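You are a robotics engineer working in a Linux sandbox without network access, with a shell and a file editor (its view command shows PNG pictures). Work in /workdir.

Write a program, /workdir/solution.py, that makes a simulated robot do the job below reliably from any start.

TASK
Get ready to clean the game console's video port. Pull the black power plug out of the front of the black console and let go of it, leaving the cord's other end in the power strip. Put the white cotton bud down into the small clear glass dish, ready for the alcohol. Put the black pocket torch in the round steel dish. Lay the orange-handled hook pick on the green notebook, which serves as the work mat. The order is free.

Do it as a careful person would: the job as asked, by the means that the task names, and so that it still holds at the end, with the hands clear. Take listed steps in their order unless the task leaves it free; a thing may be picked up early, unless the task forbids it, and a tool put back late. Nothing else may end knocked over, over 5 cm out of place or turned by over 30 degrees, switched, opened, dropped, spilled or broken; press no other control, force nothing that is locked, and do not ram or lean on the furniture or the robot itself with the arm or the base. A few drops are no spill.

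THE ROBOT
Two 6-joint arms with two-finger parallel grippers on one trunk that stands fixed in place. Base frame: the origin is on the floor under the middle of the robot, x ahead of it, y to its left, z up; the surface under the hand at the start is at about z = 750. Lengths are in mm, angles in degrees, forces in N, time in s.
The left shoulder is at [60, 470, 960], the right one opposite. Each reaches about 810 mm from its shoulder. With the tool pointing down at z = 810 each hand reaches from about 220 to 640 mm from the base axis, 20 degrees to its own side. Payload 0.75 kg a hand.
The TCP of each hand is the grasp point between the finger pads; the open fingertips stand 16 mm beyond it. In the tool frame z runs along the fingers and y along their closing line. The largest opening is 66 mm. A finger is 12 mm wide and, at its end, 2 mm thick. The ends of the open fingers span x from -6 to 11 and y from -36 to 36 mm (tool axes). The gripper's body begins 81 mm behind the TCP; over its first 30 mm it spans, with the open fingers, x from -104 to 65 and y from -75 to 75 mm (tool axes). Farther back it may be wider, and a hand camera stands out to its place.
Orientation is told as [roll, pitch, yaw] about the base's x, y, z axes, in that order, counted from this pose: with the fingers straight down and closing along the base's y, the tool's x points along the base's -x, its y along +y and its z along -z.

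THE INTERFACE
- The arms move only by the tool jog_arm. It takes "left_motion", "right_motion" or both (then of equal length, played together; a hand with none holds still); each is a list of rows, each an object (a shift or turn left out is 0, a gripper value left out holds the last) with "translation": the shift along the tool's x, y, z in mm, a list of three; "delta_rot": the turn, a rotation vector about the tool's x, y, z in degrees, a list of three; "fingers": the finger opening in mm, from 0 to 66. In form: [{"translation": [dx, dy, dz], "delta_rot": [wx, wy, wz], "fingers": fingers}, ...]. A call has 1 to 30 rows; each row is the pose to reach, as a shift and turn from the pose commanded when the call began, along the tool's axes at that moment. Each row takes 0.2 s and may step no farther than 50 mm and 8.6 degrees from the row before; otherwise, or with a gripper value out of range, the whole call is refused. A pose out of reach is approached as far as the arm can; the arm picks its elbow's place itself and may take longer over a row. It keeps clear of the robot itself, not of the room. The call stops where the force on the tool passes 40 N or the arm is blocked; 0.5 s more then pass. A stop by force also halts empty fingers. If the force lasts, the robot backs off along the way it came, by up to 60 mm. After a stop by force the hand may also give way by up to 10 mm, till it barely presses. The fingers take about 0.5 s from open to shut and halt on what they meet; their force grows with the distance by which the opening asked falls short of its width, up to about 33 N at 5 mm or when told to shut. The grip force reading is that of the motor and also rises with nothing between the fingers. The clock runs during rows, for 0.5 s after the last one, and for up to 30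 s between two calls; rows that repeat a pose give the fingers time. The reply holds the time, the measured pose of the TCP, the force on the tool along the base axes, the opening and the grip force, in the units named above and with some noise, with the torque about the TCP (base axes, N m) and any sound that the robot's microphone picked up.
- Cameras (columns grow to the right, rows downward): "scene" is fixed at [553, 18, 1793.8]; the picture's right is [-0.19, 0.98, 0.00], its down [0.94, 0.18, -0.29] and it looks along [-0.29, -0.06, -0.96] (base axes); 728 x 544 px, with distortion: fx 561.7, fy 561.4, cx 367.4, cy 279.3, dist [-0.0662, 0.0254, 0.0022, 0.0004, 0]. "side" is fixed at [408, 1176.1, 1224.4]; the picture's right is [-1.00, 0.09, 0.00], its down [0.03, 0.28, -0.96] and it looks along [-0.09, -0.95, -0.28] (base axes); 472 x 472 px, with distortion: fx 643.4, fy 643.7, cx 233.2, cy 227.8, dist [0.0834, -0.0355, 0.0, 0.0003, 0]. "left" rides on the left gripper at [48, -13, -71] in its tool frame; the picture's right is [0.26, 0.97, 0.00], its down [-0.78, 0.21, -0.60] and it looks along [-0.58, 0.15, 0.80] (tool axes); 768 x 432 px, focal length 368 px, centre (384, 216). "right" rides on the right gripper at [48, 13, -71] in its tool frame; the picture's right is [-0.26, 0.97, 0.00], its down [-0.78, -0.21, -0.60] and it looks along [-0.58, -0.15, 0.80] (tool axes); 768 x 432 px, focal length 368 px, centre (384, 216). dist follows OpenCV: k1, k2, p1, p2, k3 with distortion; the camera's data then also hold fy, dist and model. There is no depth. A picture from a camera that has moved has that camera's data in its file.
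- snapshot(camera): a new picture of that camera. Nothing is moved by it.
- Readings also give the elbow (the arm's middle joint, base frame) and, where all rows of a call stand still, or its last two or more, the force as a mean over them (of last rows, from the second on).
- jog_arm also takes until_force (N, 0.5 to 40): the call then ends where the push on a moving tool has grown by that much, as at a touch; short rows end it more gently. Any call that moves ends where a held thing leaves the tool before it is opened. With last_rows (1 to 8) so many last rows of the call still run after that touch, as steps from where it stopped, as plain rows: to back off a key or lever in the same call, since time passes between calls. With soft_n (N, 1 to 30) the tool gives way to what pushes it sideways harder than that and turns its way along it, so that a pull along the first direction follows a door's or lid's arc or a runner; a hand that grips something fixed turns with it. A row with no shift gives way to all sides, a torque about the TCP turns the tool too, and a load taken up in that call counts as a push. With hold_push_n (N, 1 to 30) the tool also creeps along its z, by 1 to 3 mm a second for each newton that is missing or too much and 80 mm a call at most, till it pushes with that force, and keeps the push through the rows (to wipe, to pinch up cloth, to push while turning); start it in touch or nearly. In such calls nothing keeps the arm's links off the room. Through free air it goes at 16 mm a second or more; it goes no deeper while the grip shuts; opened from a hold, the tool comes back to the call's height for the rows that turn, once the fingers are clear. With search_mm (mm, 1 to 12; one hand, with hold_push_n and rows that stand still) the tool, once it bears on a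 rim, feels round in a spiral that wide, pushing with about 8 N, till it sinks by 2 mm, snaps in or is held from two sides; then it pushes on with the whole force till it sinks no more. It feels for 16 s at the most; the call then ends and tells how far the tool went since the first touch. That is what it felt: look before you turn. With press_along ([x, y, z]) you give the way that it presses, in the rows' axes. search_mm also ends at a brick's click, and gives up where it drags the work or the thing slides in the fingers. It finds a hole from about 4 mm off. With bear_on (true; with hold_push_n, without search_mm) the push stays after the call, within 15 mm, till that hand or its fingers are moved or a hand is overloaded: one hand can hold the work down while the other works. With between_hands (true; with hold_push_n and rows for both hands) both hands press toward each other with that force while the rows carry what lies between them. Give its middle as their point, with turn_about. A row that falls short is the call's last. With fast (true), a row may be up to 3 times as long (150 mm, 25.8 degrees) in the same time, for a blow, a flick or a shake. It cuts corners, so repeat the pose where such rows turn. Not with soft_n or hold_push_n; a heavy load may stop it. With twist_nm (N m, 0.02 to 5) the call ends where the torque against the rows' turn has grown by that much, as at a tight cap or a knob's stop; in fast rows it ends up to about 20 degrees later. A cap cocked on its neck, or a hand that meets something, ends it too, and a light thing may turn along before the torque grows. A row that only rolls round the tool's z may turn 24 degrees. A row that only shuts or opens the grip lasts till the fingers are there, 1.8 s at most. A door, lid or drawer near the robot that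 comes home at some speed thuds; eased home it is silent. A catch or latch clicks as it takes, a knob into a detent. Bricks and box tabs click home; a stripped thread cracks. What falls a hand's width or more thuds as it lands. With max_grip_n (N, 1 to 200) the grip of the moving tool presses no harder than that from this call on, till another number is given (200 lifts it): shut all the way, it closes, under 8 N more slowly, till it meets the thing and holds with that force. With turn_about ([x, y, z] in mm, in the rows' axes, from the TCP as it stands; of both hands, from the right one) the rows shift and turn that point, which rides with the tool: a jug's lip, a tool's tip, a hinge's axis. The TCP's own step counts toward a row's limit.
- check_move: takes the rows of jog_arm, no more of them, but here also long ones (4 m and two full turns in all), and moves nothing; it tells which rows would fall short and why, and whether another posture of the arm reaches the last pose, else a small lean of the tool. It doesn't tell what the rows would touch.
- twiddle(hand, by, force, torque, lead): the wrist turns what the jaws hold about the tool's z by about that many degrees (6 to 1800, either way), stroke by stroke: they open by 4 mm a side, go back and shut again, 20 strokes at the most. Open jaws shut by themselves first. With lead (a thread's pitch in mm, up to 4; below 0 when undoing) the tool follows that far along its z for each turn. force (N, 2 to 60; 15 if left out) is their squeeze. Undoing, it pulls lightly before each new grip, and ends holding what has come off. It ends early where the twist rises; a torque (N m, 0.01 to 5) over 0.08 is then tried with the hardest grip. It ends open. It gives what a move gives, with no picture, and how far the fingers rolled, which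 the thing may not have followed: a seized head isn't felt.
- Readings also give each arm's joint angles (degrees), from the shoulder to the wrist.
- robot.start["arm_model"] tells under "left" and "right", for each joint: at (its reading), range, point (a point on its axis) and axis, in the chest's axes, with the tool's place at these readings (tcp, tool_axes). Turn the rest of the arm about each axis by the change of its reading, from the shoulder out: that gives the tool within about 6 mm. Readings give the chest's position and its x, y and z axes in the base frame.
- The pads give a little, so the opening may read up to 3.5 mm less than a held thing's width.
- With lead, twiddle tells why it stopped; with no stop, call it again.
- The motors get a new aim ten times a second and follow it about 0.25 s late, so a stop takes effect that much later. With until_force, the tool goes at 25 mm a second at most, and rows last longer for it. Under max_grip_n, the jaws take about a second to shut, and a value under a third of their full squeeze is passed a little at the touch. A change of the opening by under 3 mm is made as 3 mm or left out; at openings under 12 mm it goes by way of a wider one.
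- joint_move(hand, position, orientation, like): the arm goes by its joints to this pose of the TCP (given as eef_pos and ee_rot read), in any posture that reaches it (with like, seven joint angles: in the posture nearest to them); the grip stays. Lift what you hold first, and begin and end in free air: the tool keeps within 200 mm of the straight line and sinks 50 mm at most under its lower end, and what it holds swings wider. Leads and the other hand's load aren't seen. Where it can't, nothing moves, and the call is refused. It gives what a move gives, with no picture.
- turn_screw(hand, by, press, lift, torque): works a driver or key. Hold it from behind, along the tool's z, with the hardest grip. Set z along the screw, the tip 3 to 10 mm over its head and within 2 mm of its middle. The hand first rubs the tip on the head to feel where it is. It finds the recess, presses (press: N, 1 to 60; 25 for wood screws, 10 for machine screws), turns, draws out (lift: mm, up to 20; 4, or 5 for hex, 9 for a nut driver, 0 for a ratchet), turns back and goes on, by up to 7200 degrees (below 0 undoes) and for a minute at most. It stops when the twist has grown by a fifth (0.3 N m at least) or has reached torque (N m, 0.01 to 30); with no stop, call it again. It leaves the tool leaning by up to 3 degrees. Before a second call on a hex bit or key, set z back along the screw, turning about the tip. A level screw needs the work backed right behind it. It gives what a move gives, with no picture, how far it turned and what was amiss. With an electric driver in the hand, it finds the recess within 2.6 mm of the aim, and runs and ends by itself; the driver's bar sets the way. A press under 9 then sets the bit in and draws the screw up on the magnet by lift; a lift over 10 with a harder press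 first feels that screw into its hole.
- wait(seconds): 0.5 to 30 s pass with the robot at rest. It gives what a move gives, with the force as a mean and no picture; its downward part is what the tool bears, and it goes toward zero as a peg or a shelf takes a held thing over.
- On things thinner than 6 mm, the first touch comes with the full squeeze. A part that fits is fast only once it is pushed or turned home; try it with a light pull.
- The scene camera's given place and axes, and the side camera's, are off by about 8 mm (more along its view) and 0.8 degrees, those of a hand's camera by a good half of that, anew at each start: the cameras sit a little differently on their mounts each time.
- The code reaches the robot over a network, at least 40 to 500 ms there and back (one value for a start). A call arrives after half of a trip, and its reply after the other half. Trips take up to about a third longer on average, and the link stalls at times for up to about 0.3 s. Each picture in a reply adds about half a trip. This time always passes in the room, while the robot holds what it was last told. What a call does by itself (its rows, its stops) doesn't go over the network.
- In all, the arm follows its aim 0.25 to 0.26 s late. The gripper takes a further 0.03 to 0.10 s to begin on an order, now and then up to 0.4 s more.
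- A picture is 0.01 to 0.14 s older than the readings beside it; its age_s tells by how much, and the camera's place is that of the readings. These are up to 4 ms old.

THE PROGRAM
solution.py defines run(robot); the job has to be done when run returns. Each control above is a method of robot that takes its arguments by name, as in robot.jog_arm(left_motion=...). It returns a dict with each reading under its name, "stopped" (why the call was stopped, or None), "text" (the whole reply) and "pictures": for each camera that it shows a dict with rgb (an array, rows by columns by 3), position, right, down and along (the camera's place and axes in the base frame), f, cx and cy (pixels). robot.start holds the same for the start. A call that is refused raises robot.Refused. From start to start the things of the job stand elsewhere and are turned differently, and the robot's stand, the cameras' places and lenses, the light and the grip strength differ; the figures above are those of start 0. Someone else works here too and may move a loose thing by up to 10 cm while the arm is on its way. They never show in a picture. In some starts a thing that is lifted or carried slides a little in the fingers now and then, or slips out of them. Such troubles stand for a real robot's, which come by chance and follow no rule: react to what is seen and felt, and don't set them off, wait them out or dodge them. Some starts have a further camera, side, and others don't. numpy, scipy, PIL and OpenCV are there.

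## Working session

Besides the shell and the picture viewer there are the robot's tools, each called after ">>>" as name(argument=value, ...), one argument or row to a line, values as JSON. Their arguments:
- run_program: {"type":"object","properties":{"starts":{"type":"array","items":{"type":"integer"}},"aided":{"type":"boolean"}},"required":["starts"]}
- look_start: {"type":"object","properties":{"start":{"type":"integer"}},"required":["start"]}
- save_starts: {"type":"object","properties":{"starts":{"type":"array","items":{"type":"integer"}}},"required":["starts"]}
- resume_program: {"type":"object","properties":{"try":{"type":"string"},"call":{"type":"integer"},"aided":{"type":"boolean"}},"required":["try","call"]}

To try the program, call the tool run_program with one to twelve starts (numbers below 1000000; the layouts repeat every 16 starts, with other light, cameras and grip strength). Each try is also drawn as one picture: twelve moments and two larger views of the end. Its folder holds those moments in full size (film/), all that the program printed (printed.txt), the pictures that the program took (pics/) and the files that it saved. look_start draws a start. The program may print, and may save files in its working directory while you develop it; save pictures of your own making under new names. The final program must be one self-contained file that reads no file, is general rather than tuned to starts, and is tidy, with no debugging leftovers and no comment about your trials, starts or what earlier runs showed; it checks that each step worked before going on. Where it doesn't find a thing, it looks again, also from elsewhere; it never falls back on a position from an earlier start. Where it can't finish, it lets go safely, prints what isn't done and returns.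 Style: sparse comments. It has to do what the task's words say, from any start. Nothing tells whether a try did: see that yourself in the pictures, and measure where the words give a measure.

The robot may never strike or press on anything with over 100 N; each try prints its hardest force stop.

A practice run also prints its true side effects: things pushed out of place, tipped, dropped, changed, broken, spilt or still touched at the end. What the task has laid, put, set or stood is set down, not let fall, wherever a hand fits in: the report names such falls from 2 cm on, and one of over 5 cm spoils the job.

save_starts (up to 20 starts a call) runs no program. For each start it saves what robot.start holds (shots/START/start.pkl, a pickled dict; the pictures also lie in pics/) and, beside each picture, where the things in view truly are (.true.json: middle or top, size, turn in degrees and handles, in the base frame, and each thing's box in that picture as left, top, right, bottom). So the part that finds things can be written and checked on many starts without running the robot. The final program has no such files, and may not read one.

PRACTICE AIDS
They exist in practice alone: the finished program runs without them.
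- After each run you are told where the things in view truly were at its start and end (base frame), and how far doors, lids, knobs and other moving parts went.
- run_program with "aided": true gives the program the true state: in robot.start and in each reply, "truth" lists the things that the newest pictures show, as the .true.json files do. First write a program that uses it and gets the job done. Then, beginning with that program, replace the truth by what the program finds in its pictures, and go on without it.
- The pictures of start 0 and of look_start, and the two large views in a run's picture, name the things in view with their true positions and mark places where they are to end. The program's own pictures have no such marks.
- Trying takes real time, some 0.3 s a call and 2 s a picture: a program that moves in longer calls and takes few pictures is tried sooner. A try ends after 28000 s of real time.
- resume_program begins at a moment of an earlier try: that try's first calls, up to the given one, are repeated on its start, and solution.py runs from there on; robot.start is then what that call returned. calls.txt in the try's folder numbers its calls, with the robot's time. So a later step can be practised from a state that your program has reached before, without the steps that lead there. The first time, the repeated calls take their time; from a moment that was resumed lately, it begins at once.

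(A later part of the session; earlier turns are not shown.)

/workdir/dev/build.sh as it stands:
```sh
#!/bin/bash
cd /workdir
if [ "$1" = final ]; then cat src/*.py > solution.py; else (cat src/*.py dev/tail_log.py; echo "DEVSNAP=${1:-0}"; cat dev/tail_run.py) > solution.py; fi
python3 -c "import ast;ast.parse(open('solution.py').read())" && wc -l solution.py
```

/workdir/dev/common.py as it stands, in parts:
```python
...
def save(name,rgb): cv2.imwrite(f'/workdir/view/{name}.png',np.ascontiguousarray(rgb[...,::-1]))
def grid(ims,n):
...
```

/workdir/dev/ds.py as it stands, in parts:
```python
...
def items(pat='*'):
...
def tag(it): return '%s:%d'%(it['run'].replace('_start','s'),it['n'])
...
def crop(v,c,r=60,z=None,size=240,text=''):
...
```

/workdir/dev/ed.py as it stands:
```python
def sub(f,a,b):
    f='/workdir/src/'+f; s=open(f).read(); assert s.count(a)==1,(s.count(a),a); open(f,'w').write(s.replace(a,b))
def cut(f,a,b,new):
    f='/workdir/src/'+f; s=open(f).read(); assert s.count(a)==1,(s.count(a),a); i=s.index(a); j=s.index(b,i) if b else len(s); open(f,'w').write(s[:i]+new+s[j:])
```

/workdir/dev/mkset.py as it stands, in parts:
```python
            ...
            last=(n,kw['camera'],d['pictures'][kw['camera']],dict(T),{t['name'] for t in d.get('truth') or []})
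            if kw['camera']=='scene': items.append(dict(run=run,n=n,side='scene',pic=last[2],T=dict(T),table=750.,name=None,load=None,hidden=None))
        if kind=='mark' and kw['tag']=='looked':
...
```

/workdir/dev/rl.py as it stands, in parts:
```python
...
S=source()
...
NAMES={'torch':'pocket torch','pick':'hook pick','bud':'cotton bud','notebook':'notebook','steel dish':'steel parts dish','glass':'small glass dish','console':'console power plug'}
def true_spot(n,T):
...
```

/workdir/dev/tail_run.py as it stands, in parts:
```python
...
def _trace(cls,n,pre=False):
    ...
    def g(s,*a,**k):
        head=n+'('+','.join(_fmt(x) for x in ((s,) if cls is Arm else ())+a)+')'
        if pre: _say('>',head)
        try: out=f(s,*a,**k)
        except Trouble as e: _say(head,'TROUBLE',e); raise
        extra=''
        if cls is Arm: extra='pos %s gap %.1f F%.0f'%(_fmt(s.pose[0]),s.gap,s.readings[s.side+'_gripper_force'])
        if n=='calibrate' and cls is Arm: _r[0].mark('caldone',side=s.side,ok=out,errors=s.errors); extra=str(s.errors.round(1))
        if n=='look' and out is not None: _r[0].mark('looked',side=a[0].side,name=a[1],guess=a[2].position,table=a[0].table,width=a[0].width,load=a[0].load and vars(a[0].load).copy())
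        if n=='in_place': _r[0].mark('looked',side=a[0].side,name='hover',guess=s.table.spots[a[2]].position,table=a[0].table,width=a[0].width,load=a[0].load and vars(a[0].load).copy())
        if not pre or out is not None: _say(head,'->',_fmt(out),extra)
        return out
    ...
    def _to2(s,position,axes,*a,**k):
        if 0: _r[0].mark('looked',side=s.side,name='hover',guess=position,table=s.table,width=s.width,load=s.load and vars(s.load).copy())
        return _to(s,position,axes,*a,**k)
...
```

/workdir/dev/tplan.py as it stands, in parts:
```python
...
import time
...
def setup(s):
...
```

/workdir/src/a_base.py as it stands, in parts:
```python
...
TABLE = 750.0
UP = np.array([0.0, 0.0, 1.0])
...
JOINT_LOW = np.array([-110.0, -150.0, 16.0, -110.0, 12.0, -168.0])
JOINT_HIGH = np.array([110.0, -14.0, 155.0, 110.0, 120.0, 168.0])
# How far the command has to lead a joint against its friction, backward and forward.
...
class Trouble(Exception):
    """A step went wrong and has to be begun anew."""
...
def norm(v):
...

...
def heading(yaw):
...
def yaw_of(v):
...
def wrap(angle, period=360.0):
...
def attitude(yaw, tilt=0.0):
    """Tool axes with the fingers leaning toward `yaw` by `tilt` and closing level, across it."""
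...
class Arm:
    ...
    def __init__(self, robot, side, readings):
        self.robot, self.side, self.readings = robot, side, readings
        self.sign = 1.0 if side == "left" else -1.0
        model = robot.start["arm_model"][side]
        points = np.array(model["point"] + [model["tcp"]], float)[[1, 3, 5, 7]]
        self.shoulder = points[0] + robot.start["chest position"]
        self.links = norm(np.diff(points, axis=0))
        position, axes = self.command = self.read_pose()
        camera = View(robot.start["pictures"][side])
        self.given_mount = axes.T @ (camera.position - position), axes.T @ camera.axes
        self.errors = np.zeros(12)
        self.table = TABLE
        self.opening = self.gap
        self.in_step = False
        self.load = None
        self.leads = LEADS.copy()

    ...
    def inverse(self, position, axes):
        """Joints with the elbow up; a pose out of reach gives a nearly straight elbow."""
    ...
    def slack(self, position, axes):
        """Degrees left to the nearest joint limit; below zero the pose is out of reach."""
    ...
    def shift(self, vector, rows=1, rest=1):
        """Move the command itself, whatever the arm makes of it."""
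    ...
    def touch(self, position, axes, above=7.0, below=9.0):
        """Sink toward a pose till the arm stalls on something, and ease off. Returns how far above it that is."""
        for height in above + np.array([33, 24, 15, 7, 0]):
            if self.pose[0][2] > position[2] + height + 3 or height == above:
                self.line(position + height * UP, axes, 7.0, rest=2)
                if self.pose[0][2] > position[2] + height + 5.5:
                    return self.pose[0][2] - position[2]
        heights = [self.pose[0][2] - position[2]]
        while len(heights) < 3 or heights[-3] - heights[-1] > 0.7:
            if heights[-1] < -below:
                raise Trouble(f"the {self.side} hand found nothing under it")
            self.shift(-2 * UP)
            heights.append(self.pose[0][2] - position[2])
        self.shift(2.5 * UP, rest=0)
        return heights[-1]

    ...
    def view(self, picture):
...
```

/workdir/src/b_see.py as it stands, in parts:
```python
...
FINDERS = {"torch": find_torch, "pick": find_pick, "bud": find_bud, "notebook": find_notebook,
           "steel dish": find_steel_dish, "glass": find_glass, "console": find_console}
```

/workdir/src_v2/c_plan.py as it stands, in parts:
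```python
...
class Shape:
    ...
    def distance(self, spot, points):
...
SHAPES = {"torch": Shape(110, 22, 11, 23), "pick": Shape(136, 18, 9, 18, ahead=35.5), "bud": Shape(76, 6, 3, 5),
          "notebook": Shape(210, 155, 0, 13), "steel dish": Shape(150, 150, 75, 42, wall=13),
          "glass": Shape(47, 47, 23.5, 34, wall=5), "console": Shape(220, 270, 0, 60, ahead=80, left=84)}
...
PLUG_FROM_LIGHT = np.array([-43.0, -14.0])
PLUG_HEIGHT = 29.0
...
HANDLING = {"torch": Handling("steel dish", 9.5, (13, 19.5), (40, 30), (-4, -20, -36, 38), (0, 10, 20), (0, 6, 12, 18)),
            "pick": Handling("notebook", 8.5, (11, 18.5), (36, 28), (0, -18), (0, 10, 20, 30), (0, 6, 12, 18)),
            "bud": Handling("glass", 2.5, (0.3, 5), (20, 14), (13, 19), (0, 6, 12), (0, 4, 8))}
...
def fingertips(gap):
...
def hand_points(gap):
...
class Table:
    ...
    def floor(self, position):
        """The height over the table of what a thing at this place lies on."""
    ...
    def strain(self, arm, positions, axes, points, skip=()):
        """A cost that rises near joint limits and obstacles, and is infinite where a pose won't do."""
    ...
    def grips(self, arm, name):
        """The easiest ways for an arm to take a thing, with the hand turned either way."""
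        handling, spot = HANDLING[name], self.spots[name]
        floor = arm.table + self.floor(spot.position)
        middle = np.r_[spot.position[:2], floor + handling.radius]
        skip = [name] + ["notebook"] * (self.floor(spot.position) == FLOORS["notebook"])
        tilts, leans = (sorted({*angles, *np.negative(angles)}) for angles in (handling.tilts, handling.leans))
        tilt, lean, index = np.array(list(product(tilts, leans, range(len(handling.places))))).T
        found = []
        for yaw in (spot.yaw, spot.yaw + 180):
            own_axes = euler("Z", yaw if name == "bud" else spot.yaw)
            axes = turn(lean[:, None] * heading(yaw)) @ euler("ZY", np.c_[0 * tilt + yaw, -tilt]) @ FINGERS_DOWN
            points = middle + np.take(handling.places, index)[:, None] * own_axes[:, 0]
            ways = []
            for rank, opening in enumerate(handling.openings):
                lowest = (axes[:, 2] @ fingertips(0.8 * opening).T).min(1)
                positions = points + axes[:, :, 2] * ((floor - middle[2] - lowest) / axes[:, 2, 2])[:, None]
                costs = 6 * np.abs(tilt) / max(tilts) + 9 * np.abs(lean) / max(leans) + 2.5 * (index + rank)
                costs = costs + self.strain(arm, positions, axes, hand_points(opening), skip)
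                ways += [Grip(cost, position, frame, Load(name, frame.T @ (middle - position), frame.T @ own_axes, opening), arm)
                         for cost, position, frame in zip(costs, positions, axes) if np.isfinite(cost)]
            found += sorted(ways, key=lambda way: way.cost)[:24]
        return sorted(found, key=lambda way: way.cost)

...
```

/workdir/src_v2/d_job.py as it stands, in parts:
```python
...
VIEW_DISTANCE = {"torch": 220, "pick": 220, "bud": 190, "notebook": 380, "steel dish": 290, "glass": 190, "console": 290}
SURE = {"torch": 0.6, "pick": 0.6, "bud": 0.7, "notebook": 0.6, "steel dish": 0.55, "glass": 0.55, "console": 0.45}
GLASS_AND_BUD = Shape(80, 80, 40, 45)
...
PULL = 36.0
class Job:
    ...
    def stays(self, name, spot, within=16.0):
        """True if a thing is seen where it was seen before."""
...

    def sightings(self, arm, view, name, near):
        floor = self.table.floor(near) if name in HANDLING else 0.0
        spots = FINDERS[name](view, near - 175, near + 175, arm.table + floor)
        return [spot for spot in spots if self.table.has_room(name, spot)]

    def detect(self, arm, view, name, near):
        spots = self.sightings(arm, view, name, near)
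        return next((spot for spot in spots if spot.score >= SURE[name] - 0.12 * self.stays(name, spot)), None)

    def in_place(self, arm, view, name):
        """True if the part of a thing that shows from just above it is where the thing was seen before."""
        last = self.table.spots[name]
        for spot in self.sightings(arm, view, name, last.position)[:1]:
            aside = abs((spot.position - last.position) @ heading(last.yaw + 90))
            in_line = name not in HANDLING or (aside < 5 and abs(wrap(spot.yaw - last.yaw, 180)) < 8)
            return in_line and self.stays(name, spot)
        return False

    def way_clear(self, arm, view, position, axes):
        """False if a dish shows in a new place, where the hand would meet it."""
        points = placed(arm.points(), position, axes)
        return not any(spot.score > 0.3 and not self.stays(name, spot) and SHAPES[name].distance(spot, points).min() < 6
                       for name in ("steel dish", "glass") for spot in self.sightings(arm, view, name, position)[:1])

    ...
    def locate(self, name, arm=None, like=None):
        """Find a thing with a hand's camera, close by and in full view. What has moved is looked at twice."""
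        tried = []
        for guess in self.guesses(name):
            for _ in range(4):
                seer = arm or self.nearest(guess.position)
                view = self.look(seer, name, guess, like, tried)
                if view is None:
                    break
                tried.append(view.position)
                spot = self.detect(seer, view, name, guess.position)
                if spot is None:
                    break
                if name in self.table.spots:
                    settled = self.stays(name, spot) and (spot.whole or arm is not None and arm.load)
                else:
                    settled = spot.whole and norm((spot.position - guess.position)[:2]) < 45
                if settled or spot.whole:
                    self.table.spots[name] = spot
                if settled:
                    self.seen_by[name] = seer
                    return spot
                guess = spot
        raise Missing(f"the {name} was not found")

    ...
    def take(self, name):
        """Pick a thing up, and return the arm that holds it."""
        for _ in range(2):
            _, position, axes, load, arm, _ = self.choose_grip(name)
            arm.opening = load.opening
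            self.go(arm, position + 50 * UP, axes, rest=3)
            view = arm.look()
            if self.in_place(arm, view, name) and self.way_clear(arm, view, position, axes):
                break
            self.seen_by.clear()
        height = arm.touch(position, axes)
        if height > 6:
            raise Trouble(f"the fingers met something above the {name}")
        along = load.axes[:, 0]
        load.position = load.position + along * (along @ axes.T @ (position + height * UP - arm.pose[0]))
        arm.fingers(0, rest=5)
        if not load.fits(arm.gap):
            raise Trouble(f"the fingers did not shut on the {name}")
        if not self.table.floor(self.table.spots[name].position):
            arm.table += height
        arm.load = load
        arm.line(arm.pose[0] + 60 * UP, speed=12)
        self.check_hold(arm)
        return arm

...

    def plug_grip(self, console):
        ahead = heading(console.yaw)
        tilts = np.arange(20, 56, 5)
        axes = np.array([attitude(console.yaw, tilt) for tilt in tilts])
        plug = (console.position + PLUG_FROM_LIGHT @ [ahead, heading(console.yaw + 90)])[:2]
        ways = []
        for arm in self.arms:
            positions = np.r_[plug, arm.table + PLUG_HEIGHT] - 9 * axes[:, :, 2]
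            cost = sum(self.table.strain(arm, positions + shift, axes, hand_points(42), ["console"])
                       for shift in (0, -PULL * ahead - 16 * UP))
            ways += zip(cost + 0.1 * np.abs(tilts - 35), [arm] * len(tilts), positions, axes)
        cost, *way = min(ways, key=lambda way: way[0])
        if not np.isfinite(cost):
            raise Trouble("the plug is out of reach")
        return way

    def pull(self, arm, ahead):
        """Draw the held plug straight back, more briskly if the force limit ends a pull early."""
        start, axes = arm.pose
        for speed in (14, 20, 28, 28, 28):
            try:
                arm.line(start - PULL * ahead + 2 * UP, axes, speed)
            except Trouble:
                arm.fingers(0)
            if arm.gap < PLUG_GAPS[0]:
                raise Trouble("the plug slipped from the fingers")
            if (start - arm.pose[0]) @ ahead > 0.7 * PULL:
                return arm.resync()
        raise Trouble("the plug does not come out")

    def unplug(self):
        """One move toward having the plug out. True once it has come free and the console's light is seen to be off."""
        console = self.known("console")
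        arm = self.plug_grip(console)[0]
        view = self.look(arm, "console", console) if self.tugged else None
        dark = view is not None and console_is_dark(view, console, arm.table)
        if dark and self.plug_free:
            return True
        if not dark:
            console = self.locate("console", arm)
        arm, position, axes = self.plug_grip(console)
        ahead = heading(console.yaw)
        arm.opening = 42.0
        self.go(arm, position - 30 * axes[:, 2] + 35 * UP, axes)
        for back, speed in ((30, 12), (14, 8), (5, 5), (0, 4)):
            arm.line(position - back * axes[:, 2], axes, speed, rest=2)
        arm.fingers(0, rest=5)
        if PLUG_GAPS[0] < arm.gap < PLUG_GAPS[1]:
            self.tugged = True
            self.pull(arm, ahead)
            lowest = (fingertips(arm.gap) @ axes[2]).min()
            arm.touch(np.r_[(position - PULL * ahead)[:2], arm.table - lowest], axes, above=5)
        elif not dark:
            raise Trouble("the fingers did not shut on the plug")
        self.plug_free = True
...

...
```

```bash
cd /workdir/dev; python3 - <<'E'
from ed import *
import re
sub('a_base.py','[110.0, -14.0, 155.0','[110.0, -10.0, 155.0')
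sub('a_base.py','self.shift(2.5 * UP, rest=0)','self.shift(4 * UP, rest=0)')
sub('a_base.py','        self.table = TABLE\n','')
sub('d_job.py','''        if not self.table.floor(self.table.spots[name].position):
            arm.table += height
''','')
for f in('c_plan.py','d_job.py'):
    p='/workdir/src/'+f; s=open(p).read(); open(p,'w').write(s.replace('arm.table','TABLE'))
for f in('tail_log.py','tail_run.py'):
    s=open(f).read(); open(f,'w').write(s.replace('table=a[0].table','table=750.').replace('table=s.table','table=750.'))
E
cat thov.py; cat > thov2.py <<'E'
from ds import *
from multiprocessing import Pool
def work(it):
    v=view(it); T=it['T']; out=[]
    for n in('glass','steel dish'):
        if NAMES[n] not in T: continue
        c,_=true_spot(n,T); g=it['guess']
        for sp in S.FINDERS[n](v,g-175,g+175,750.)[:1]:
            ok=np.linalg.norm((sp.position-c)[:2])<20
            if ok or sp.score>0.25: out.append((n,ok,sp.score,sp.whole,tag(it),np.linalg.norm((sp.position-g)[:2]),crop(v,sp.position,60 if n=='glass' else 100,size=170,text='%s %.2f'%(tag(it),sp.score))))
    return out
if __name__=='__main__':
    cv2.setNumThreads(1)
    with Pool(2) as p: R=sum(p.map(work,[it for it in items() if it['name']=='hover']),[])
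    for n in('glass','steel dish'):
        for ok in(1,0): print(n,ok,sorted('%.2f%s@%.0f'%(r[2],'' if r[3] else 'p',r[5]) for r in R if r[0]==n and r[1]==ok))
    b=sorted([r for r in R if not r[1]],key=lambda r:-r[2])[:16]; save('bad',grid([r[6] for r in b],8))
E
time OMP_NUM_THREADS=1 python3 thov2.py
```

```text
from ds import *
for it in items(sys.argv[1]):
    if it['name']=='hover':
        v=view(it); T=it['T']; o=[]
        near=sorted(('torch','pick','bud'),key=lambda n:np.linalg.norm(true_spot(n,T)[0][:2]-it['guess'][:2]))[0]
        for n in ([near] if not it['load'] else [])+['steel dish','glass']:
            if it['load'] and (it['load'],n)!=('torch','steel dish'): continue
            sp=S.FINDERS[n](v,it['guess']-130,it['guess']+130,it['table']); g,b=report(n,sp,T,25)
            o.append('%s seen%.2f %s f%.2f'%(n[:5],seen(v,n,T),g and '%.2f %s %.0f'%(g[0],g[1].round(0),g[2]),b))
        if o: print(tag(it),'L' if it['load'] else '',' | '.join(o))
glass 1 ['0.27p@73', '0.27p@77', '0.40p@58', '0.46p@131', '0.49p@134', '0.53p@77', '0.54p@119', '0.66p@72', '0.67p@128', '0.71@118']
glass 0 ['0.26p@22', '0.26p@66', '0.27p@164', '0.27p@23', '0.28@20', '0.28@21', '0.28p@107', '0.28p@28', '0.29@20', '0.29p@130', '0.29p@18', '0.29p@27', '0.30p@117', '0.30p@17', '0.30p@171', '0.30p@18', '0.30p@22', '0.30p@22', '0.30p@25', '0.30p@31', '0.31p@19', '0.31p@20', '0.31p@21', '0.31p@22', '0.31p@22', '0.31p@23', '0.31p@26', '0.31p@30', '0.32p@138', '0.32p@17', '0.32p@18', '0.32p@18', '0.32p@18', '0.32p@18', '0.32p@18', '0.32p@19', '0.32p@20', '0.32p@20', '0.32p@28', '0.33p@18', '0.33p@18', '0.33p@18', '0.33p@19', '0.33p@19', '0.33p@19', '0.33p@19', '0.33p@19', '0.33p@19', '0.33p@19', '0.33p@19', '0.33p@19', '0.33p@19', '0.33p@50', '0.34@18', '0.34p@18', '0.34p@18', '0.34p@19',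 '0.34p@19', '0.34p@23', '0.34p@24', '0.34p@25', '0.34p@49', '0.35@127', '0.35p@18', '0.35p@19', '0.35p@22', '0.36@125', '0.36@127', '0.36p@20', '0.37@121', '0.37@20', '0.37p@25', '0.37p@77', '0.38p@20']
steel dish 1 ['0.29p@2', '0.30p@11', '0.32p@1', '0.35p@141', '0.36p@2', '0.38p@2', '0.39p@10', '0.39p@8', '0.40p@11', '0.41p@118', '0.41p@119', '0.41p@119', '0.41p@119', '0.41p@119', '0.41p@12', '0.42p@118', '0.42p@118', '0.42p@118', '0.42p@119', '0.42p@119', '0.42p@119', '0.42p@119', '0.43p@119', '0.43p@119', '0.46p@6', '0.48p@2', '0.51p@5', '0.54p@8']
steel dish 0 ['0.25p@66', '0.26p@175', '0.26p@70', '0.27p@78', '0.28p@153', '0.28p@56', '0.29p@67', '0.41@61']
real	0m38.330s
user	1m2.629s
sys	0m4.295s
```

View /workdir/view/bad.png

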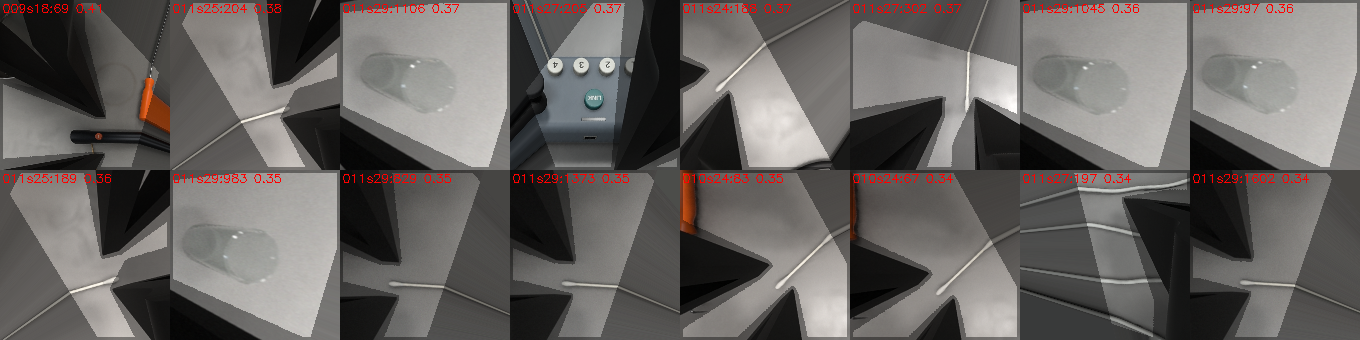

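```bash
cd /workdir/dev; python3 - <<'E'
from ed import *
cut('d_job.py','    def plug_grip(','    def pull(','''    def plug_grip(self, console):
        """The arm and pose to take the plug by its sides. At the edge of its reach the hand stands a little askew."""
        ahead = heading(console.yaw)
        tilts, skews = np.array(list(product(range(25, 56, 5), (0, -4, 4, -8, 8)))).T
        axes = np.array([attitude(console.yaw + skew, tilt) for tilt, skew in zip(tilts, skews)])
        plug = (console.position + PLUG_FROM_LIGHT @ [ahead, heading(console.yaw + 90)])[:2]
        positions = np.r_[plug, TABLE + PLUG_HEIGHT] - 9 * axes[:, :, 2]
        ways = []
        for arm in self.arms:
            cost = sum(self.table.strain(arm, positions + shift, axes, hand_points(42), ["console"]) for shift in (0, -PULL * ahead))
            cost += 0.1 * np.abs(tilts - 35) + 0.6 * np.abs(skews) + 4 * np.maximum(3 - arm.slack(positions, axes), 0)
            ways += zip(cost, [arm] * len(cost), positions, axes)
        cost, *way = min(ways, key=lambda way: way[0])
        if not np.isfinite(cost):
            raise Trouble("the plug is out of reach")
        return way

''')
sub('d_job.py','''            lowest = (fingertips(arm.gap) @ axes[2]).min()
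            arm.touch(np.r_[(position - PULL * ahead)[:2], TABLE - lowest], axes, above=5)
''','''            axes = attitude(yaw_of(axes[:, 2]), min(np.degrees(np.arccos(-axes[2, 2])), 42))
            lowest = (fingertips(arm.gap) @ axes[2]).min()
            arm.touch(np.r_[(position - PULL * ahead)[:2], TABLE - lowest], axes, above=5)
''')
sub('d_job.py','''        return not any(spot.score > 0.3 and not self.stays(name, spot) and SHAPES[name].distance(spot, points).min() < 6
                       for name in ("steel dish", "glass") for spot in self.sightings(arm, view, name, position)[:1])''','''        return not any(spot.score > least and not self.stays(name, spot) and SHAPES[name].distance(spot, points).min() < 6
                       for name, least in (("steel dish", 0.3), ("glass", 0.4)) for spot in self.sightings(view, name, position)[:1])''')
sub('d_job.py','''    def sightings(self, arm, view, name, near):''','''    def sightings(self, view, name, near):''')
sub('d_job.py','''    def detect(self, arm, view, name, near):
        spots = self.sightings(arm, view, name, near)''','''    def detect(self, view, name, near):
        spots = self.sightings(view, name, near)''')
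sub('d_job.py','self.detect(seer, view, name, guess.position)','self.detect(view, name, guess.position)')
cut('d_job.py','    def in_place(','    def way_clear','''    def in_place(self, arm, view, name):
        """True if the part of a thing that shows from just above it is where the thing was seen before."""
        last = self.table.spots[name]
        for spot in self.sightings(view, name, last.position)[:1]:
            if name not in HANDLING:
                return self.stays(name, spot)
            aside = abs((spot.position - last.position) @ heading(last.yaw + 90))
            return aside < 5 and abs(wrap(spot.yaw - last.yaw, 180)) < 8 and self.stays(name, spot, 16 if spot.whole else 32)
        return False

''')
sub('d_job.py','"bud": 0.7, "notebook"','"bud": 0.62, "notebook"')
E
cat > tplug.py <<'E'
from tplan import *
for s in (15,2,0,7):
    A,W=setup(s); J=S.Job.__new__(S.Job); J.arms=tuple(A); J.table=W; c0=W.spots['console'].position.copy()
    for d in ((0,0),(6,6),(12,12),(20,20),(-10,-10)):
        W.spots['console'].position=c0+[*d,0]
        try:
            a,p,ax=J.plug_grip(W.spots['console']); print(s,d,a.side,p,'yaw %.0f tilt %.0f slack %.1f'%(S.yaw_of(ax[:,2]),np.degrees(np.arccos(-ax[2,2])),a.slack(p,ax)),a.inverse(p,ax))
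        except S.Trouble as e: print(s,d,e)
E
python3 tplug.py; python3 tplan.py; ./build.sh 0
```

```text
15 (0, 0) right [650.1 -98.  784.8] yaw 0 tilt 50 slack 3.2 [ 40.4 -13.2  36.2 -53.7  38.   75.7]
15 (6, 6) right [655.6 -92.5 784.2] yaw 4 tilt 55 slack 3.5 [ 40.2 -13.5  39.7 -65.3  32.2  84.3]
15 (12, 12) right [661.7 -87.  784.2] yaw 8 tilt 55 slack 3.0 [ 39.3 -13.   38.7 -63.3  28.5  79.5]
15 (20, 20) the plug is out of reach
15 (-10, -10) right [ 640.6 -108.   785.4] yaw 0 tilt 45 slack 6.2 [ 39.5 -16.2  39.4 -46.   38.7  69.2]
2 (0, 0) right [ 650.6 -148.   785.4] yaw 0 tilt 45 slack 10.2 [ 35.6 -20.2  47.9 -48.8  33.2  70.6]
2 (6, 6) right [ 656.6 -142.   785.4] yaw 0 tilt 45 slack 8.3 [ 35.8 -18.3  43.8 -46.6  34.7  68. ]
2 (12, 12) right [ 662.1 -136.   784.8] yaw 0 tilt 50 slack 7.1 [ 36.7 -17.1  44.1 -57.3  32.9  78.2]
2 (20, 20) right [ 670.1 -128.   784.8] yaw 0 tilt 50 slack 4.2 [ 36.8 -14.2  38.1 -53.5  34.8  73.7]
2 (-10, -10) right [ 641.2 -158.   785.9] yaw 0 tilt 40 slack 12.3 [ 34.6 -22.3  49.5 -39.7  34.9  62.1]
0 (0, 0) right [601.2 -98.  785.9] yaw 0 tilt 40 slack 11.0 [ 42.  -21.   46.8 -41.8  40.2  68.9]
0 (6, 6) right [607.2 -92.  785.9] yaw 0 tilt 40 slack 8.9 [ 42.  -18.9  42.5 -40.1  41.9  66.8]
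0 (12, 12) right [612.6 -86.  785.4] yaw 0 tilt 45 slack 7.9 [ 43.  -17.9  43.  -48.9  39.8  74.8]
0 (20, 20) right [620.6 -78.  785.4] yaw 0 tilt 45 slack 4.8 [ 43.  -14.8  36.7 -46.1  42.   71.2]
0 (-10, -10) right [ 591.2 -108.   785.9] yaw 0 tilt 40 slack 14.0 [ 41.9 -24.   53.1 -44.5  37.8  72.3]
7 (0, 0) right [ 651.8 -248.   786.4] yaw 0 tilt 35 slack 17.8 [ 24.9 -28.2  59.3 -29.2  29.8  46.7]
7 (6, 6) right [ 657.8 -242.   786.4] yaw 0 tilt 35 slack 16.7 [ 25.3 -26.7  56.2 -28.1  31.3  45.6]
7 (12, 12) right [ 663.8 -236.   786.4] yaw 0 tilt 35 slack 15.1 [ 25.6 -25.1  52.9 -27.1  32.9  44.6]
7 (20, 20) right [ 671.8 -228.   786.4] yaw 0 tilt 35 slack 12.8 [ 25.9 -22.8  48.1 -25.8  35.2  43.3]
7 (-10, -10) right [ 642.5 -258.   786.8] yaw 0 tilt 30 slack 19.2 [ 23.7 -29.2  59.  -21.   34.1  38.5]
0 torch r c0 off0 | pick l c10 off10 | bud l c6 off0 2.4s
1 torch r c0 off0 | pick l c10 off12 | bud l c6 off0 2.6s
2 torch r c0 off0 | pick r c18 off30 | bud r c8 off0 2.1s
3 torch r c0 off0 | pick r+relay c22 off0 | (240,-40) l c1 | bud r c5 off0 3.1s
4 torch r c0 off0 | pick l c4 off0 | bud l c8 off0 2.5s
5 torch r c3 off0 | pick l c13 off30 | bud r c6 off0 2.7s
6 torch r c0 off0 | pick r c4 off10 | bud r c5 off0 1.4s
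7 torch r c0 off0 | pick r c12 off20 | bud r c5 off0 1.2s
8 torch r c0 off0 | pick l c14 off16 | bud r c11 off0 2.3s
9 torch r c0 off0 | pick l c1 off0 | bud l c6 off0 2.2s
10 torch r c0 off0 | pick r c15 off21 | bud l+relay c20 off0 | (240,-80) r c7 2.5s
11 torch r c0 off0 | pick r c10 off20 | bud r c8 off0 1.3s
12 torch r c0 off0 | pick l c13 off20 | bud r c7 off0 2.1s
13 torch r c0 off0 | pick l c1 offnan | bud r c5 off0 1.6s
14 torch r c0 off0 | pick l c2 off0 | bud l c7 off0 2.4s
15 torch r c0 off0 | pick l c8 off20 | bud l c10 off6 1.5s
1521 solution.py/workdir/dev/tplan.py:16: RuntimeWarning: invalid value encountered in arccos
  o.append('%s %s%s c%.0f off%.0f'%(n,a.side[0],'+relay' if relay else '',c,np.degrees(np.arccos(-ax[2,2]))))
```

>>> run_program(
  starts=[27,29,31,28,15,47],
  aided=true,
)

```text
start 27: the program ran to its end; ended at 493 s after 267 calls; force stops 0; side effects: none; picture: runs/012_start27/film.png
truly, at the start (base frame, mm): console power plug middle [607.0, -248.0, 779.0], turned -90.0 degrees; cotton bud middle [436.0, -72.0, 752.0], turned -142.0 degrees; small glass dish middle [343.0, -267.0, 767.0], turned -109.0 degrees; pocket torch middle [431.0, -370.0, 760.0], turned -91.0 degrees; steel parts dish middle [297.0, -427.0, 771.0], turned -172.0 degrees; hook pick middle [261.0, -123.0, 758.0], turned 167.0 degrees; notebook middle [334.0, 147.0, 756.0], turned -90.0 degrees; bottle cap middle [635.0, -472.0, 937.0], turned -102.0 degrees; torch button middle [430.0, -385.0, 770.0], slid to -0.0 (shut 0.0, open 2.0); console video plug middle [515.0, -53.0, 755.0], turned -140.0 degrees; wooden toothpick middle [465.0, -403.0, 753.0], turned 13.0 degrees; alcohol bottle middle [635.0, -472.0, 846.0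], turned -102.0 degrees; video lead middle [612.0, 101.0, 754.0]; console power cord middle [642.0, -304.0, 763.0]; console power button middle [672.0, -234.0, 807.0], slid to -0.0 (shut 0.0, open 2.0)
truly, at the end (base frame, mm): console power plug middle [590.0, -244.0, 760.0], turned -74.0 degrees; cotton bud middle [349.0, -277.0, 779.0], turned 120.0 degrees; small glass dish middle [343.0, -267.0, 767.0], turned -109.0 degrees; pocket torch middle [296.0, -426.0, 774.0], turned -101.0 degrees; steel parts dish middle [296.0, -427.0, 771.0], turned -172.0 degrees; hook pick middle [333.0, 143.0, 771.0], turned 69.0 degrees; notebook middle [334.0, 147.0, 756.0], turned -90.0 degrees; left thumb stick middle [507.0, 429.0, 791.0], turned to 0.0 degrees (shut 0.0, open 20.0); left stick dome middle [507.0, 429.0, 778.0], turned to -0.0 degrees (shut 0.0, open 20.0); bottle cap middle [635.0, -472.0, 937.0], turned -102.0 degrees; link button middle [506.0, 385.0, 779.0], slid to -0.0 (shut 0.0, open 2.0); game controller middle [480.0, 385.0, 764.0], turned -90.0 degrees; right thumb stick middle [507.0, 341.0, 791.0], turned to 0.0 degrees (shut 0.0, open 20.0); right stick dome middle [507.0, 341.0, 778.0], turned to -0.0 degrees (shut 0.0, open 20.0); alcohol bottle middle [635.0, -472.0, 846.0], turned -102.0 degrees; usb charging lead middle [643.0, 415.0, 752.0]
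truly, parts that move: torch button slides from 0 (shut) to 2 (open) mm: -0 at the start, -0 to -0 on the way, -0 at the end; console power button slides from 0 (shut) to 2 (open) mm: -0 at the start, -0 to -0 on the way, -0 at the end; left thumb stick turns from 0 (shut) to 20 (open) degrees: 0 at the start, 0 to 0 on the way, 0 at the end; left stick dome turns from 0 (shut) to 20 (open) degrees: -0 at the start, -0 to -0 on the way, -0 at the end; link button slides from 0 (shut) to 2 (open) mm: -0 at the start, -0 to -0 on the way, -0 at the end; right thumb stick turns from 0 (shut) to 20 (open) degrees: 0 at the start, 0 to 0 on the way, 0 at the end; right stick dome turns from 0 (shut) to 20 (open) degrees: -0 at the start, -0 to -0 on the way, -0 at the end; number four button slides from 0 (shut) to 2 (open) mm: -0 at the start, -0 to -0 on the way, -0 at the end

start 29: the program ran to its end; ended at 506 s after 281 calls; force stops 3, the hardest at 40 N; side effects: none; picture: runs/012_start29/film.png
truly, at the start (base frame, mm): console power plug middle [657.0, -148.0, 779.0], turned -90.0 degrees; cotton bud middle [407.0, -134.0, 752.0], turned 86.0 degrees; small glass dish middle [514.0, -124.0, 767.0], turned -159.0 degrees; pocket torch middle [481.0, -270.0, 760.0], turned -91.0 degrees; steel parts dish middle [368.0, -329.0, 771.0], turned 87.0 degrees; hook pick middle [362.0, 5.0, 758.0], turned -24.0 degrees; notebook middle [354.0, 210.0, 756.0], turned -83.0 degrees; console video plug middle [565.0, 47.0, 755.0], turned -140.0 degrees; bottle cap middle [685.0, -372.0, 937.0], turned -102.0 degrees; torch button middle [480.0, -285.0, 770.0], slid to -0.0 (shut 0.0, open 2.0); wooden toothpick middle [515.0, -303.0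, 753.0], turned 13.0 degrees; alcohol bottle middle [685.0, -372.0, 846.0], turned -102.0 degrees; video lead middle [662.0, 201.0, 754.0]
truly, at the end (base frame, mm): console power plug middle [628.0, -144.0, 760.0], turned -67.0 degrees; cotton bud middle [524.0, -130.0, 779.0], turned 150.0 degrees; small glass dish middle [514.0, -124.0, 767.0], turned -159.0 degrees; pocket torch middle [365.0, -331.0, 774.0], turned -89.0 degrees; steel parts dish middle [367.0, -329.0, 771.0], turned 87.0 degrees; hook pick middle [355.0, 207.0, 771.0], turned 10.0 degrees; notebook middle [355.0, 209.0, 756.0], turned -82.0 degrees; torch button middle [365.0, -346.0, 784.0], slid to -0.0 (shut 0.0, open 2.0); number one button middle [532.0, 513.0, 779.0], slid to -0.0 (shut 0.0, open 2.0); number two button middle [532.0, 494.0, 779.0], slid to -0.0 (shut 0.0, open 2.0); number three button middle [532.0, 475.0, 779.0], slid to -0.0 (shut 0.0, open 2.0); left thumb stick middle [557.0, 529.0, 791.0], turned to 0.0 degrees (shut 0.0, open 20.0); number four button middle [532.0, 456.0, 779.0], slid to -0.0 (shut 0.0, open 2.0); left stick dome middle [557.0, 529.0, 778.0], turned to -0.0 degrees (shut 0.0, open 20.0); game controller middle [530.0, 485.0, 764.0], turned -90.0 degrees; link button middle [556.0, 485.0, 779.0], slid to -0.0 (shut 0.0, open 2.0)
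truly, parts that move: torch button slides from 0 (shut) to 2 (open) mm: -0 at the start, -0 to -0 on the way, -0 at the end; console power button slides from 0 (shut) to 2 (open) mm: -0 at the start, -0 to -0 on the way, -0 at the end; number one button slides from 0 (shut) to 2 (open) mm: -0 at the start, -0 to -0 on the way, -0 at the end; number two button slides from 0 (shut) to 2 (open) mm: -0 at the start, -0 to -0 on the way, -0 at the end; number three button slides from 0 (shut) to 2 (open) mm: -0 at the start, -0 to -0 on the way, -0 at the end; left thumb stick turns from 0 (shut) to 20 (open) degrees: 0 at the start, 0 to 0 on the way, 0 at the end; number four button slides from 0 (shut) to 2 (open) mm: -0 at the start, -0 to -0 on the way, -0 at the end; left stick dome turns from 0 (shut) to 20 (open) degrees: -0 at the start, -0 to -0 on the way, -0 at the end

start 31: the program ran to its end; ended at 451 s after 244 calls; force stops 1, the hardest at 40 N; side effects: none; picture: runs/012_start31/film.png
truly, at the start (base frame, mm): console power plug middle [657.0, -98.0, 779.0], turned -90.0 degrees; cotton bud middle [473.0, 40.0, 752.0], turned 170.0 degrees; small glass dish middle [375.0, -77.0, 767.0], turned -118.0 degrees; pocket torch middle [481.0, -220.0, 760.0], turned -91.0 degrees; steel parts dish middle [329.0, -323.0, 771.0], turned -56.0 degrees; hook pick middle [309.0, -74.0, 758.0], turned 91.0 degrees; notebook middle [333.0, 165.0, 756.0], turned 2.0 degrees; bottle cap middle [685.0, -322.0, 937.0], turned -102.0 degrees; torch button middle [480.0, -235.0, 770.0], slid to -0.0 (shut 0.0, open 2.0); wooden toothpick middle [515.0, -252.0, 753.0], turned 13.0 degrees; alcohol bottle middle [685.0, -322.0,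 846.0], turned -102.0 degrees; console video plug middle [565.0, 97.0, 755.0], turned -140.0 degrees; console power cord middle [692.0, -154.0, 763.0]; power strip switch middle [772.0, -225.0, 783.0], turned to 12.0 degrees (shut -12.0, open 12.0); blue case lid middle [745.0, -456.0, 763.0], turned to -0.0 degrees (shut 0.0, open 178.0); console power button middle [722.0, -84.0, 807.0], slid to -0.0 (shut 0.0, open 2.0)
truly, at the end (base frame, mm): console power plug middle [643.0, -100.0, 760.0], turned -77.0 degrees; cotton bud middle [387.0, -80.0, 779.0], turned -20.0 degrees; small glass dish middle [375.0, -77.0, 767.0], turned -118.0 degrees; pocket torch middle [330.0, -317.0, 774.0], turned -92.0 degrees; steel parts dish middle [329.0, -323.0, 771.0], turned -56.0 degrees; hook pick middle [334.0, 164.0, 771.0], turned 90.0 degrees; notebook middle [333.0, 166.0, 756.0], turned 2.0 degrees; number two button middle [532.0, 545.0, 779.0], slid to -0.0 (shut 0.0, open 2.0); number three button middle [532.0, 526.0, 779.0], slid to -0.0 (shut 0.0, open 2.0); number one button middle [532.0, 564.0, 779.0], slid to -0.0 (shut 0.0, open 2.0); torch button middle [329.0, -332.0, 784.0], slid to -0.0 (shut 0.0, open 2.0); number four button middle [532.0, 507.0, 779.0], slid to -0.0 (shut 0.0, open 2.0); left thumb stick middle [557.0, 579.0, 791.0], turned to 0.0 degrees (shut 0.0, open 20.0); right thumb stick middle [557.0, 491.0, 791.0], turned to 0.0 degrees (shut 0.0, open 20.0); game controller middle [530.0, 535.0, 764.0], turned -90.0 degrees; link button middle [556.0, 535.0, 779.0], slid to -0.0 (shut 0.0, open 2.0)
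truly, parts that move: torch button slides from 0 (shut) to 2 (open) mm: -0 at the start, -0 to -0 on the way, -0 at the end; power strip switch turns from -12 (shut) to 12 (open) degrees: 12 at the start, 12 to 12 on the way, 12 at the end; blue case lid turns from 0 (shut) to 178 (open) degrees: -0 at the start, -0 to -0 on the way, -0 at the end; console power button slides from 0 (shut) to 2 (open) mm: -0 at the start, -0 to -0 on the way, -0 at the end; number two button slides from 0 (shut) to 2 (open) mm: -0 at the start, -0 to -0 on the way, -0 at the end; number three button slides from 0 (shut) to 2 (open) mm: -0 at the start, -0 to -0 on the way, -0 at the end; number one button slides from 0 (shut) to 2 (open) mm: -0 at the start, -0 to -0 on the way, -0 at the end; number four button slides from 0 (shut) to 2 (open) mm: -0 at the start, -0 to -0 on the way, -0 at the end

start 28: the program ran to its end; ended at 448 s after 241 calls; force stops 0; side effects: none; picture: runs/012_start28/film.png
truly, at the start (base frame, mm): console power plug middle [607.0, -198.0, 779.0], turned -90.0 degrees; cotton bud middle [399.0, -42.0, 752.0], turned -148.0 degrees; small glass dish middle [422.0, -188.0, 767.0], turned 46.0 degrees; pocket torch middle [431.0, -320.0, 760.0], turned -91.0 degrees; steel parts dish middle [324.0, -443.0, 771.0], turned -3.0 degrees; hook pick middle [254.0, -110.0, 758.0], turned 47.0 degrees; notebook middle [303.0, 201.0, 756.0], turned 9.0 degrees; torch button middle [430.0, -335.0, 770.0], slid to -0.0 (shut 0.0, open 2.0); wooden toothpick middle [465.0, -352.0, 753.0], turned 13.0 degrees; console video plug middle [515.0, -3.0, 755.0], turned -140.0 degrees; bottle cap middle [635.0, -422.0, 937.0], turned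 -102.0 degrees; alcohol bottle middle [635.0, -422.0, 846.0], turned -102.0 degrees; console power cord middle [642.0, -254.0, 763.0]; console power button middle [672.0, -184.0, 807.0], slid to -0.0 (shut 0.0, open 2.0); video lead middle [612.0, 152.0, 754.0]; power strip switch middle [722.0, -325.0, 783.0], turned to 12.0 degrees (shut -12.0, open 12.0)
truly, at the end (base frame, mm): console power plug middle [589.0, -195.0, 760.0], turned -73.0 degrees; cotton bud middle [432.0, -195.0, 779.0], turned 139.0 degrees; small glass dish middle [422.0, -188.0, 767.0], turned 46.0 degrees; pocket torch middle [325.0, -437.0, 774.0], turned -101.0 degrees; steel parts dish middle [324.0, -443.0, 771.0], turned -3.0 degrees; hook pick middle [297.0, 205.0, 771.0], turned 70.0 degrees; notebook middle [296.0, 203.0, 756.0], turned 8.0 degrees; torch button middle [322.0, -452.0, 784.0], slid to -0.0 (shut 0.0, open 2.0); number one button middle [482.0, 464.0, 779.0], slid to -0.0 (shut 0.0, open 2.0); left thumb stick middle [507.0, 479.0, 791.0], turned to 0.0 degrees (shut 0.0, open 20.0); number two button middle [482.0, 445.0, 779.0], slid to -0.0 (shut 0.0, open 2.0); number three button middle [482.0, 426.0, 779.0], slid to -0.0 (shut 0.0, open 2.0); number four button middle [482.0, 407.0, 779.0], slid to -0.0 (shut 0.0, open 2.0); link button middle [506.0, 435.0, 779.0], slid to -0.0 (shut 0.0, open 2.0); game controller middle [480.0, 435.0, 764.0], turned -90.0 degrees; right thumb stick middle [507.0, 391.0, 791.0], turned to 0.0 degrees (shut 0.0, open 20.0)
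truly, parts that move: torch button slides from 0 (shut) to 2 (open) mm: -0 at the start, -0 to -0 on the way, -0 at the end; console power button slides from 0 (shut) to 2 (open) mm: -0 at the start, -0 to -0 on the way, -0 at the end; power strip switch turns from -12 (shut) to 12 (open) degrees: 12 at the start, 12 to 12 on the way, 12 at the end; left thumb stick turns from 0 (shut) to 20 (open) degrees: 0 at the start, 0 to 0 on the way, 0 at the end; number one button slides from 0 (shut) to 2 (open) mm: -0 at the start, -0 to -0 on the way, -0 at the end; number two button slides from 0 (shut) to 2 (open) mm: -0 at the start, -0 to -0 on the way, -0 at the end; number three button slides from 0 (shut) to 2 (open) mm: -0 at the start, -0 to -0 on the way, -0 at the end; number four button slides from 0 (shut) to 2 (open) mm: -0 at the start, -0 to -0 on the way, -0 at the end

start 15: the program ran to its end; ended at 462 s after 258 calls; force stops 4, the hardest at 40 N; side effects: none; picture: runs/012_start15/film.png
truly, at the start (base frame, mm): console power plug middle [657.0, -98.0, 779.0], turned -90.0 degrees; cotton bud middle [473.0, 40.0, 752.0], turned 170.0 degrees; small glass dish middle [375.0, -77.0, 767.0], turned -118.0 degrees; pocket torch middle [481.0, -220.0, 760.0], turned -91.0 degrees; steel parts dish middle [329.0, -323.0, 771.0], turned -56.0 degrees; hook pick middle [309.0, -74.0, 758.0], turned 91.0 degrees; notebook middle [333.0, 165.0, 756.0], turned 2.0 degrees; torch button middle [480.0, -235.0, 770.0], slid to -0.0 (shut 0.0, open 2.0); console video plug middle [565.0, 97.0, 755.0], turned -140.0 degrees; wooden toothpick middle [515.0, -252.0, 753.0], turned 13.0 degrees; bottle cap middle [685.0, -322.0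, 937.0], turned -102.0 degrees; alcohol bottle middle [685.0, -322.0, 846.0], turned -102.0 degrees; console power button middle [722.0, -84.0, 807.0], slid to -0.0 (shut 0.0, open 2.0)
truly, at the end (base frame, mm): console power plug middle [630.0, -101.0, 778.0], turned -85.0 degrees; cotton bud middle [373.0, -89.0, 779.0], turned -100.0 degrees; small glass dish middle [375.0, -77.0, 767.0], turned -118.0 degrees; pocket torch middle [330.0, -321.0, 774.0], turned -100.0 degrees; steel parts dish middle [329.0, -323.0, 771.0], turned -56.0 degrees; hook pick middle [334.0, 167.0, 771.0], turned 90.0 degrees; notebook middle [333.0, 165.0, 756.0], turned 2.0 degrees; number two button middle [532.0, 545.0, 779.0], slid to -0.0 (shut 0.0, open 2.0); number three button middle [532.0, 526.0, 779.0], slid to -0.0 (shut 0.0, open 2.0); number one button middle [532.0, 564.0, 779.0], slid to -0.0 (shut 0.0, open 2.0); number four button middle [532.0, 507.0, 779.0], slid to -0.0 (shut 0.0, open 2.0); left thumb stick middle [557.0, 579.0, 791.0], turned to 0.0 degrees (shut 0.0, open 20.0); right thumb stick middle [557.0, 491.0, 791.0], turned to 0.0 degrees (shut 0.0, open 20.0); game controller middle [530.0, 535.0, 764.0], turned -90.0 degrees; link button middle [556.0, 535.0, 779.0], slid to -0.0 (shut 0.0, open 2.0); left stick dome middle [557.0, 579.0, 778.0], turned to -0.0 degrees (shut 0.0, open 20.0)
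truly, parts that move: torch button slides from 0 (shut) to 2 (open) mm: -0 at the start, -0 to -0 on the way, -0 at the end; console power button slides from 0 (shut) to 2 (open) mm: -0 at the start, -0 to -0 on the way, -0 at the end; number two button slides from 0 (shut) to 2 (open) mm: -0 at the start, -0 to -0 on the way, -0 at the end; number three button slides from 0 (shut) to 2 (open) mm: -0 at the start, -0 to -0 on the way, -0 at the end; number one button slides from 0 (shut) to 2 (open) mm: -0 at the start, -0 to -0 on the way, -0 at the end; number four button slides from 0 (shut) to 2 (open) mm: -0 at the start, -0 to -0 on the way, -0 at the end; left thumb stick turns from 0 (shut) to 20 (open) degrees: 0 at the start, 0 to 0 on the way, 0 at the end; right thumb stick turns from 0 (shut) to 20 (open) degrees: 0 at the start, 0 to 0 on the way, 0 at the end

start 47: the program ran to its end; ended at 497 s after 269 calls; force stops 2, the hardest at 40 N; side effects: none; picture: runs/012_start47/film.png
truly, at the start (base frame, mm): console power plug middle [657.0, -98.0, 779.0], turned -90.0 degrees; cotton bud middle [473.0, 40.0, 752.0], turned 170.0 degrees; small glass dish middle [375.0, -77.0, 767.0], turned -118.0 degrees; pocket torch middle [481.0, -220.0, 760.0], turned -91.0 degrees; steel parts dish middle [329.0, -323.0, 771.0], turned -56.0 degrees; hook pick middle [309.0, -74.0, 758.0], turned 91.0 degrees; notebook middle [333.0, 165.0, 756.0], turned 2.0 degrees; torch button middle [480.0, -235.0, 770.0], slid to -0.0 (shut 0.0, open 2.0); wooden toothpick middle [515.0, -253.0, 753.0], turned 13.0 degrees; console video plug middle [565.0, 97.0, 755.0], turned -140.0 degrees; bottle cap middle [685.0, -322.0,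 937.0], turned -102.0 degrees; alcohol bottle middle [685.0, -322.0, 846.0], turned -102.0 degrees; console power cord middle [692.0, -154.0, 763.0]; video lead middle [662.0, 251.0, 754.0]; console power button middle [722.0, -84.0, 807.0], slid to -0.0 (shut 0.0, open 2.0)
truly, at the end (base frame, mm): console power plug middle [636.0, -95.0, 760.0], turned -71.0 degrees; cotton bud middle [373.0, -89.0, 779.0], turned -100.0 degrees; small glass dish middle [375.0, -77.0, 767.0], turned -118.0 degrees; pocket torch middle [328.0, -317.0, 774.0], turned -91.0 degrees; steel parts dish middle [329.0, -323.0, 771.0], turned -56.0 degrees; hook pick middle [335.0, 165.0, 771.0], turned 90.0 degrees; notebook middle [333.0, 165.0, 756.0], turned 2.0 degrees; torch button middle [327.0, -332.0, 784.0], slid to -0.0 (shut 0.0, open 2.0); left thumb stick middle [557.0, 579.0, 791.0], turned to 0.0 degrees (shut 0.0, open 20.0); right thumb stick middle [557.0, 491.0, 791.0], turned to 0.0 degrees (shut 0.0, open 20.0); game controller middle [530.0, 535.0, 764.0], turned -90.0 degrees; link button middle [556.0, 535.0, 779.0], slid to -0.0 (shut 0.0, open 2.0); left stick dome middle [557.0, 579.0, 778.0], turned to 0.0 degrees (shut 0.0, open 20.0); right stick dome middle [557.0, 491.0, 778.0], turned to 0.0 degrees (shut 0.0, open 20.0); flowered mug middle [559.0, -770.0, 802.0], turned -132.0 degrees; small usb plug middle [626.0, 448.0, 754.0], turned 175.0 degrees
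truly, parts that move: torch button slides from 0 (shut) to 2 (open) mm: -0 at the start, -0 to -0 on the way, -0 at the end; console power button slides from 0 (shut) to 2 (open) mm: -0 at the start, -0 to -0 on the way, -0 at the end; left thumb stick turns from 0 (shut) to 20 (open) degrees: 0 at the start, 0 to 0 on the way, 0 at the end; right thumb stick turns from 0 (shut) to 20 (open) degrees: 0 at the start, 0 to 0 on the way, 0 at the end; link button slides from 0 (shut) to 2 (open) mm: -0 at the start, -0 to -0 on the way, -0 at the end; left stick dome turns from 0 (shut) to 20 (open) degrees: 0 at the start, 0 to 0 on the way, 0 at the end; right stick dome turns from 0 (shut) to 20 (open) degrees: 0 at the start, 0 to 0 on the way, 0 at the end; number four button slides from 0 (shut) to 2 (open) mm: -0 at the start, -0 to -0 on the way, -0 at the end
```

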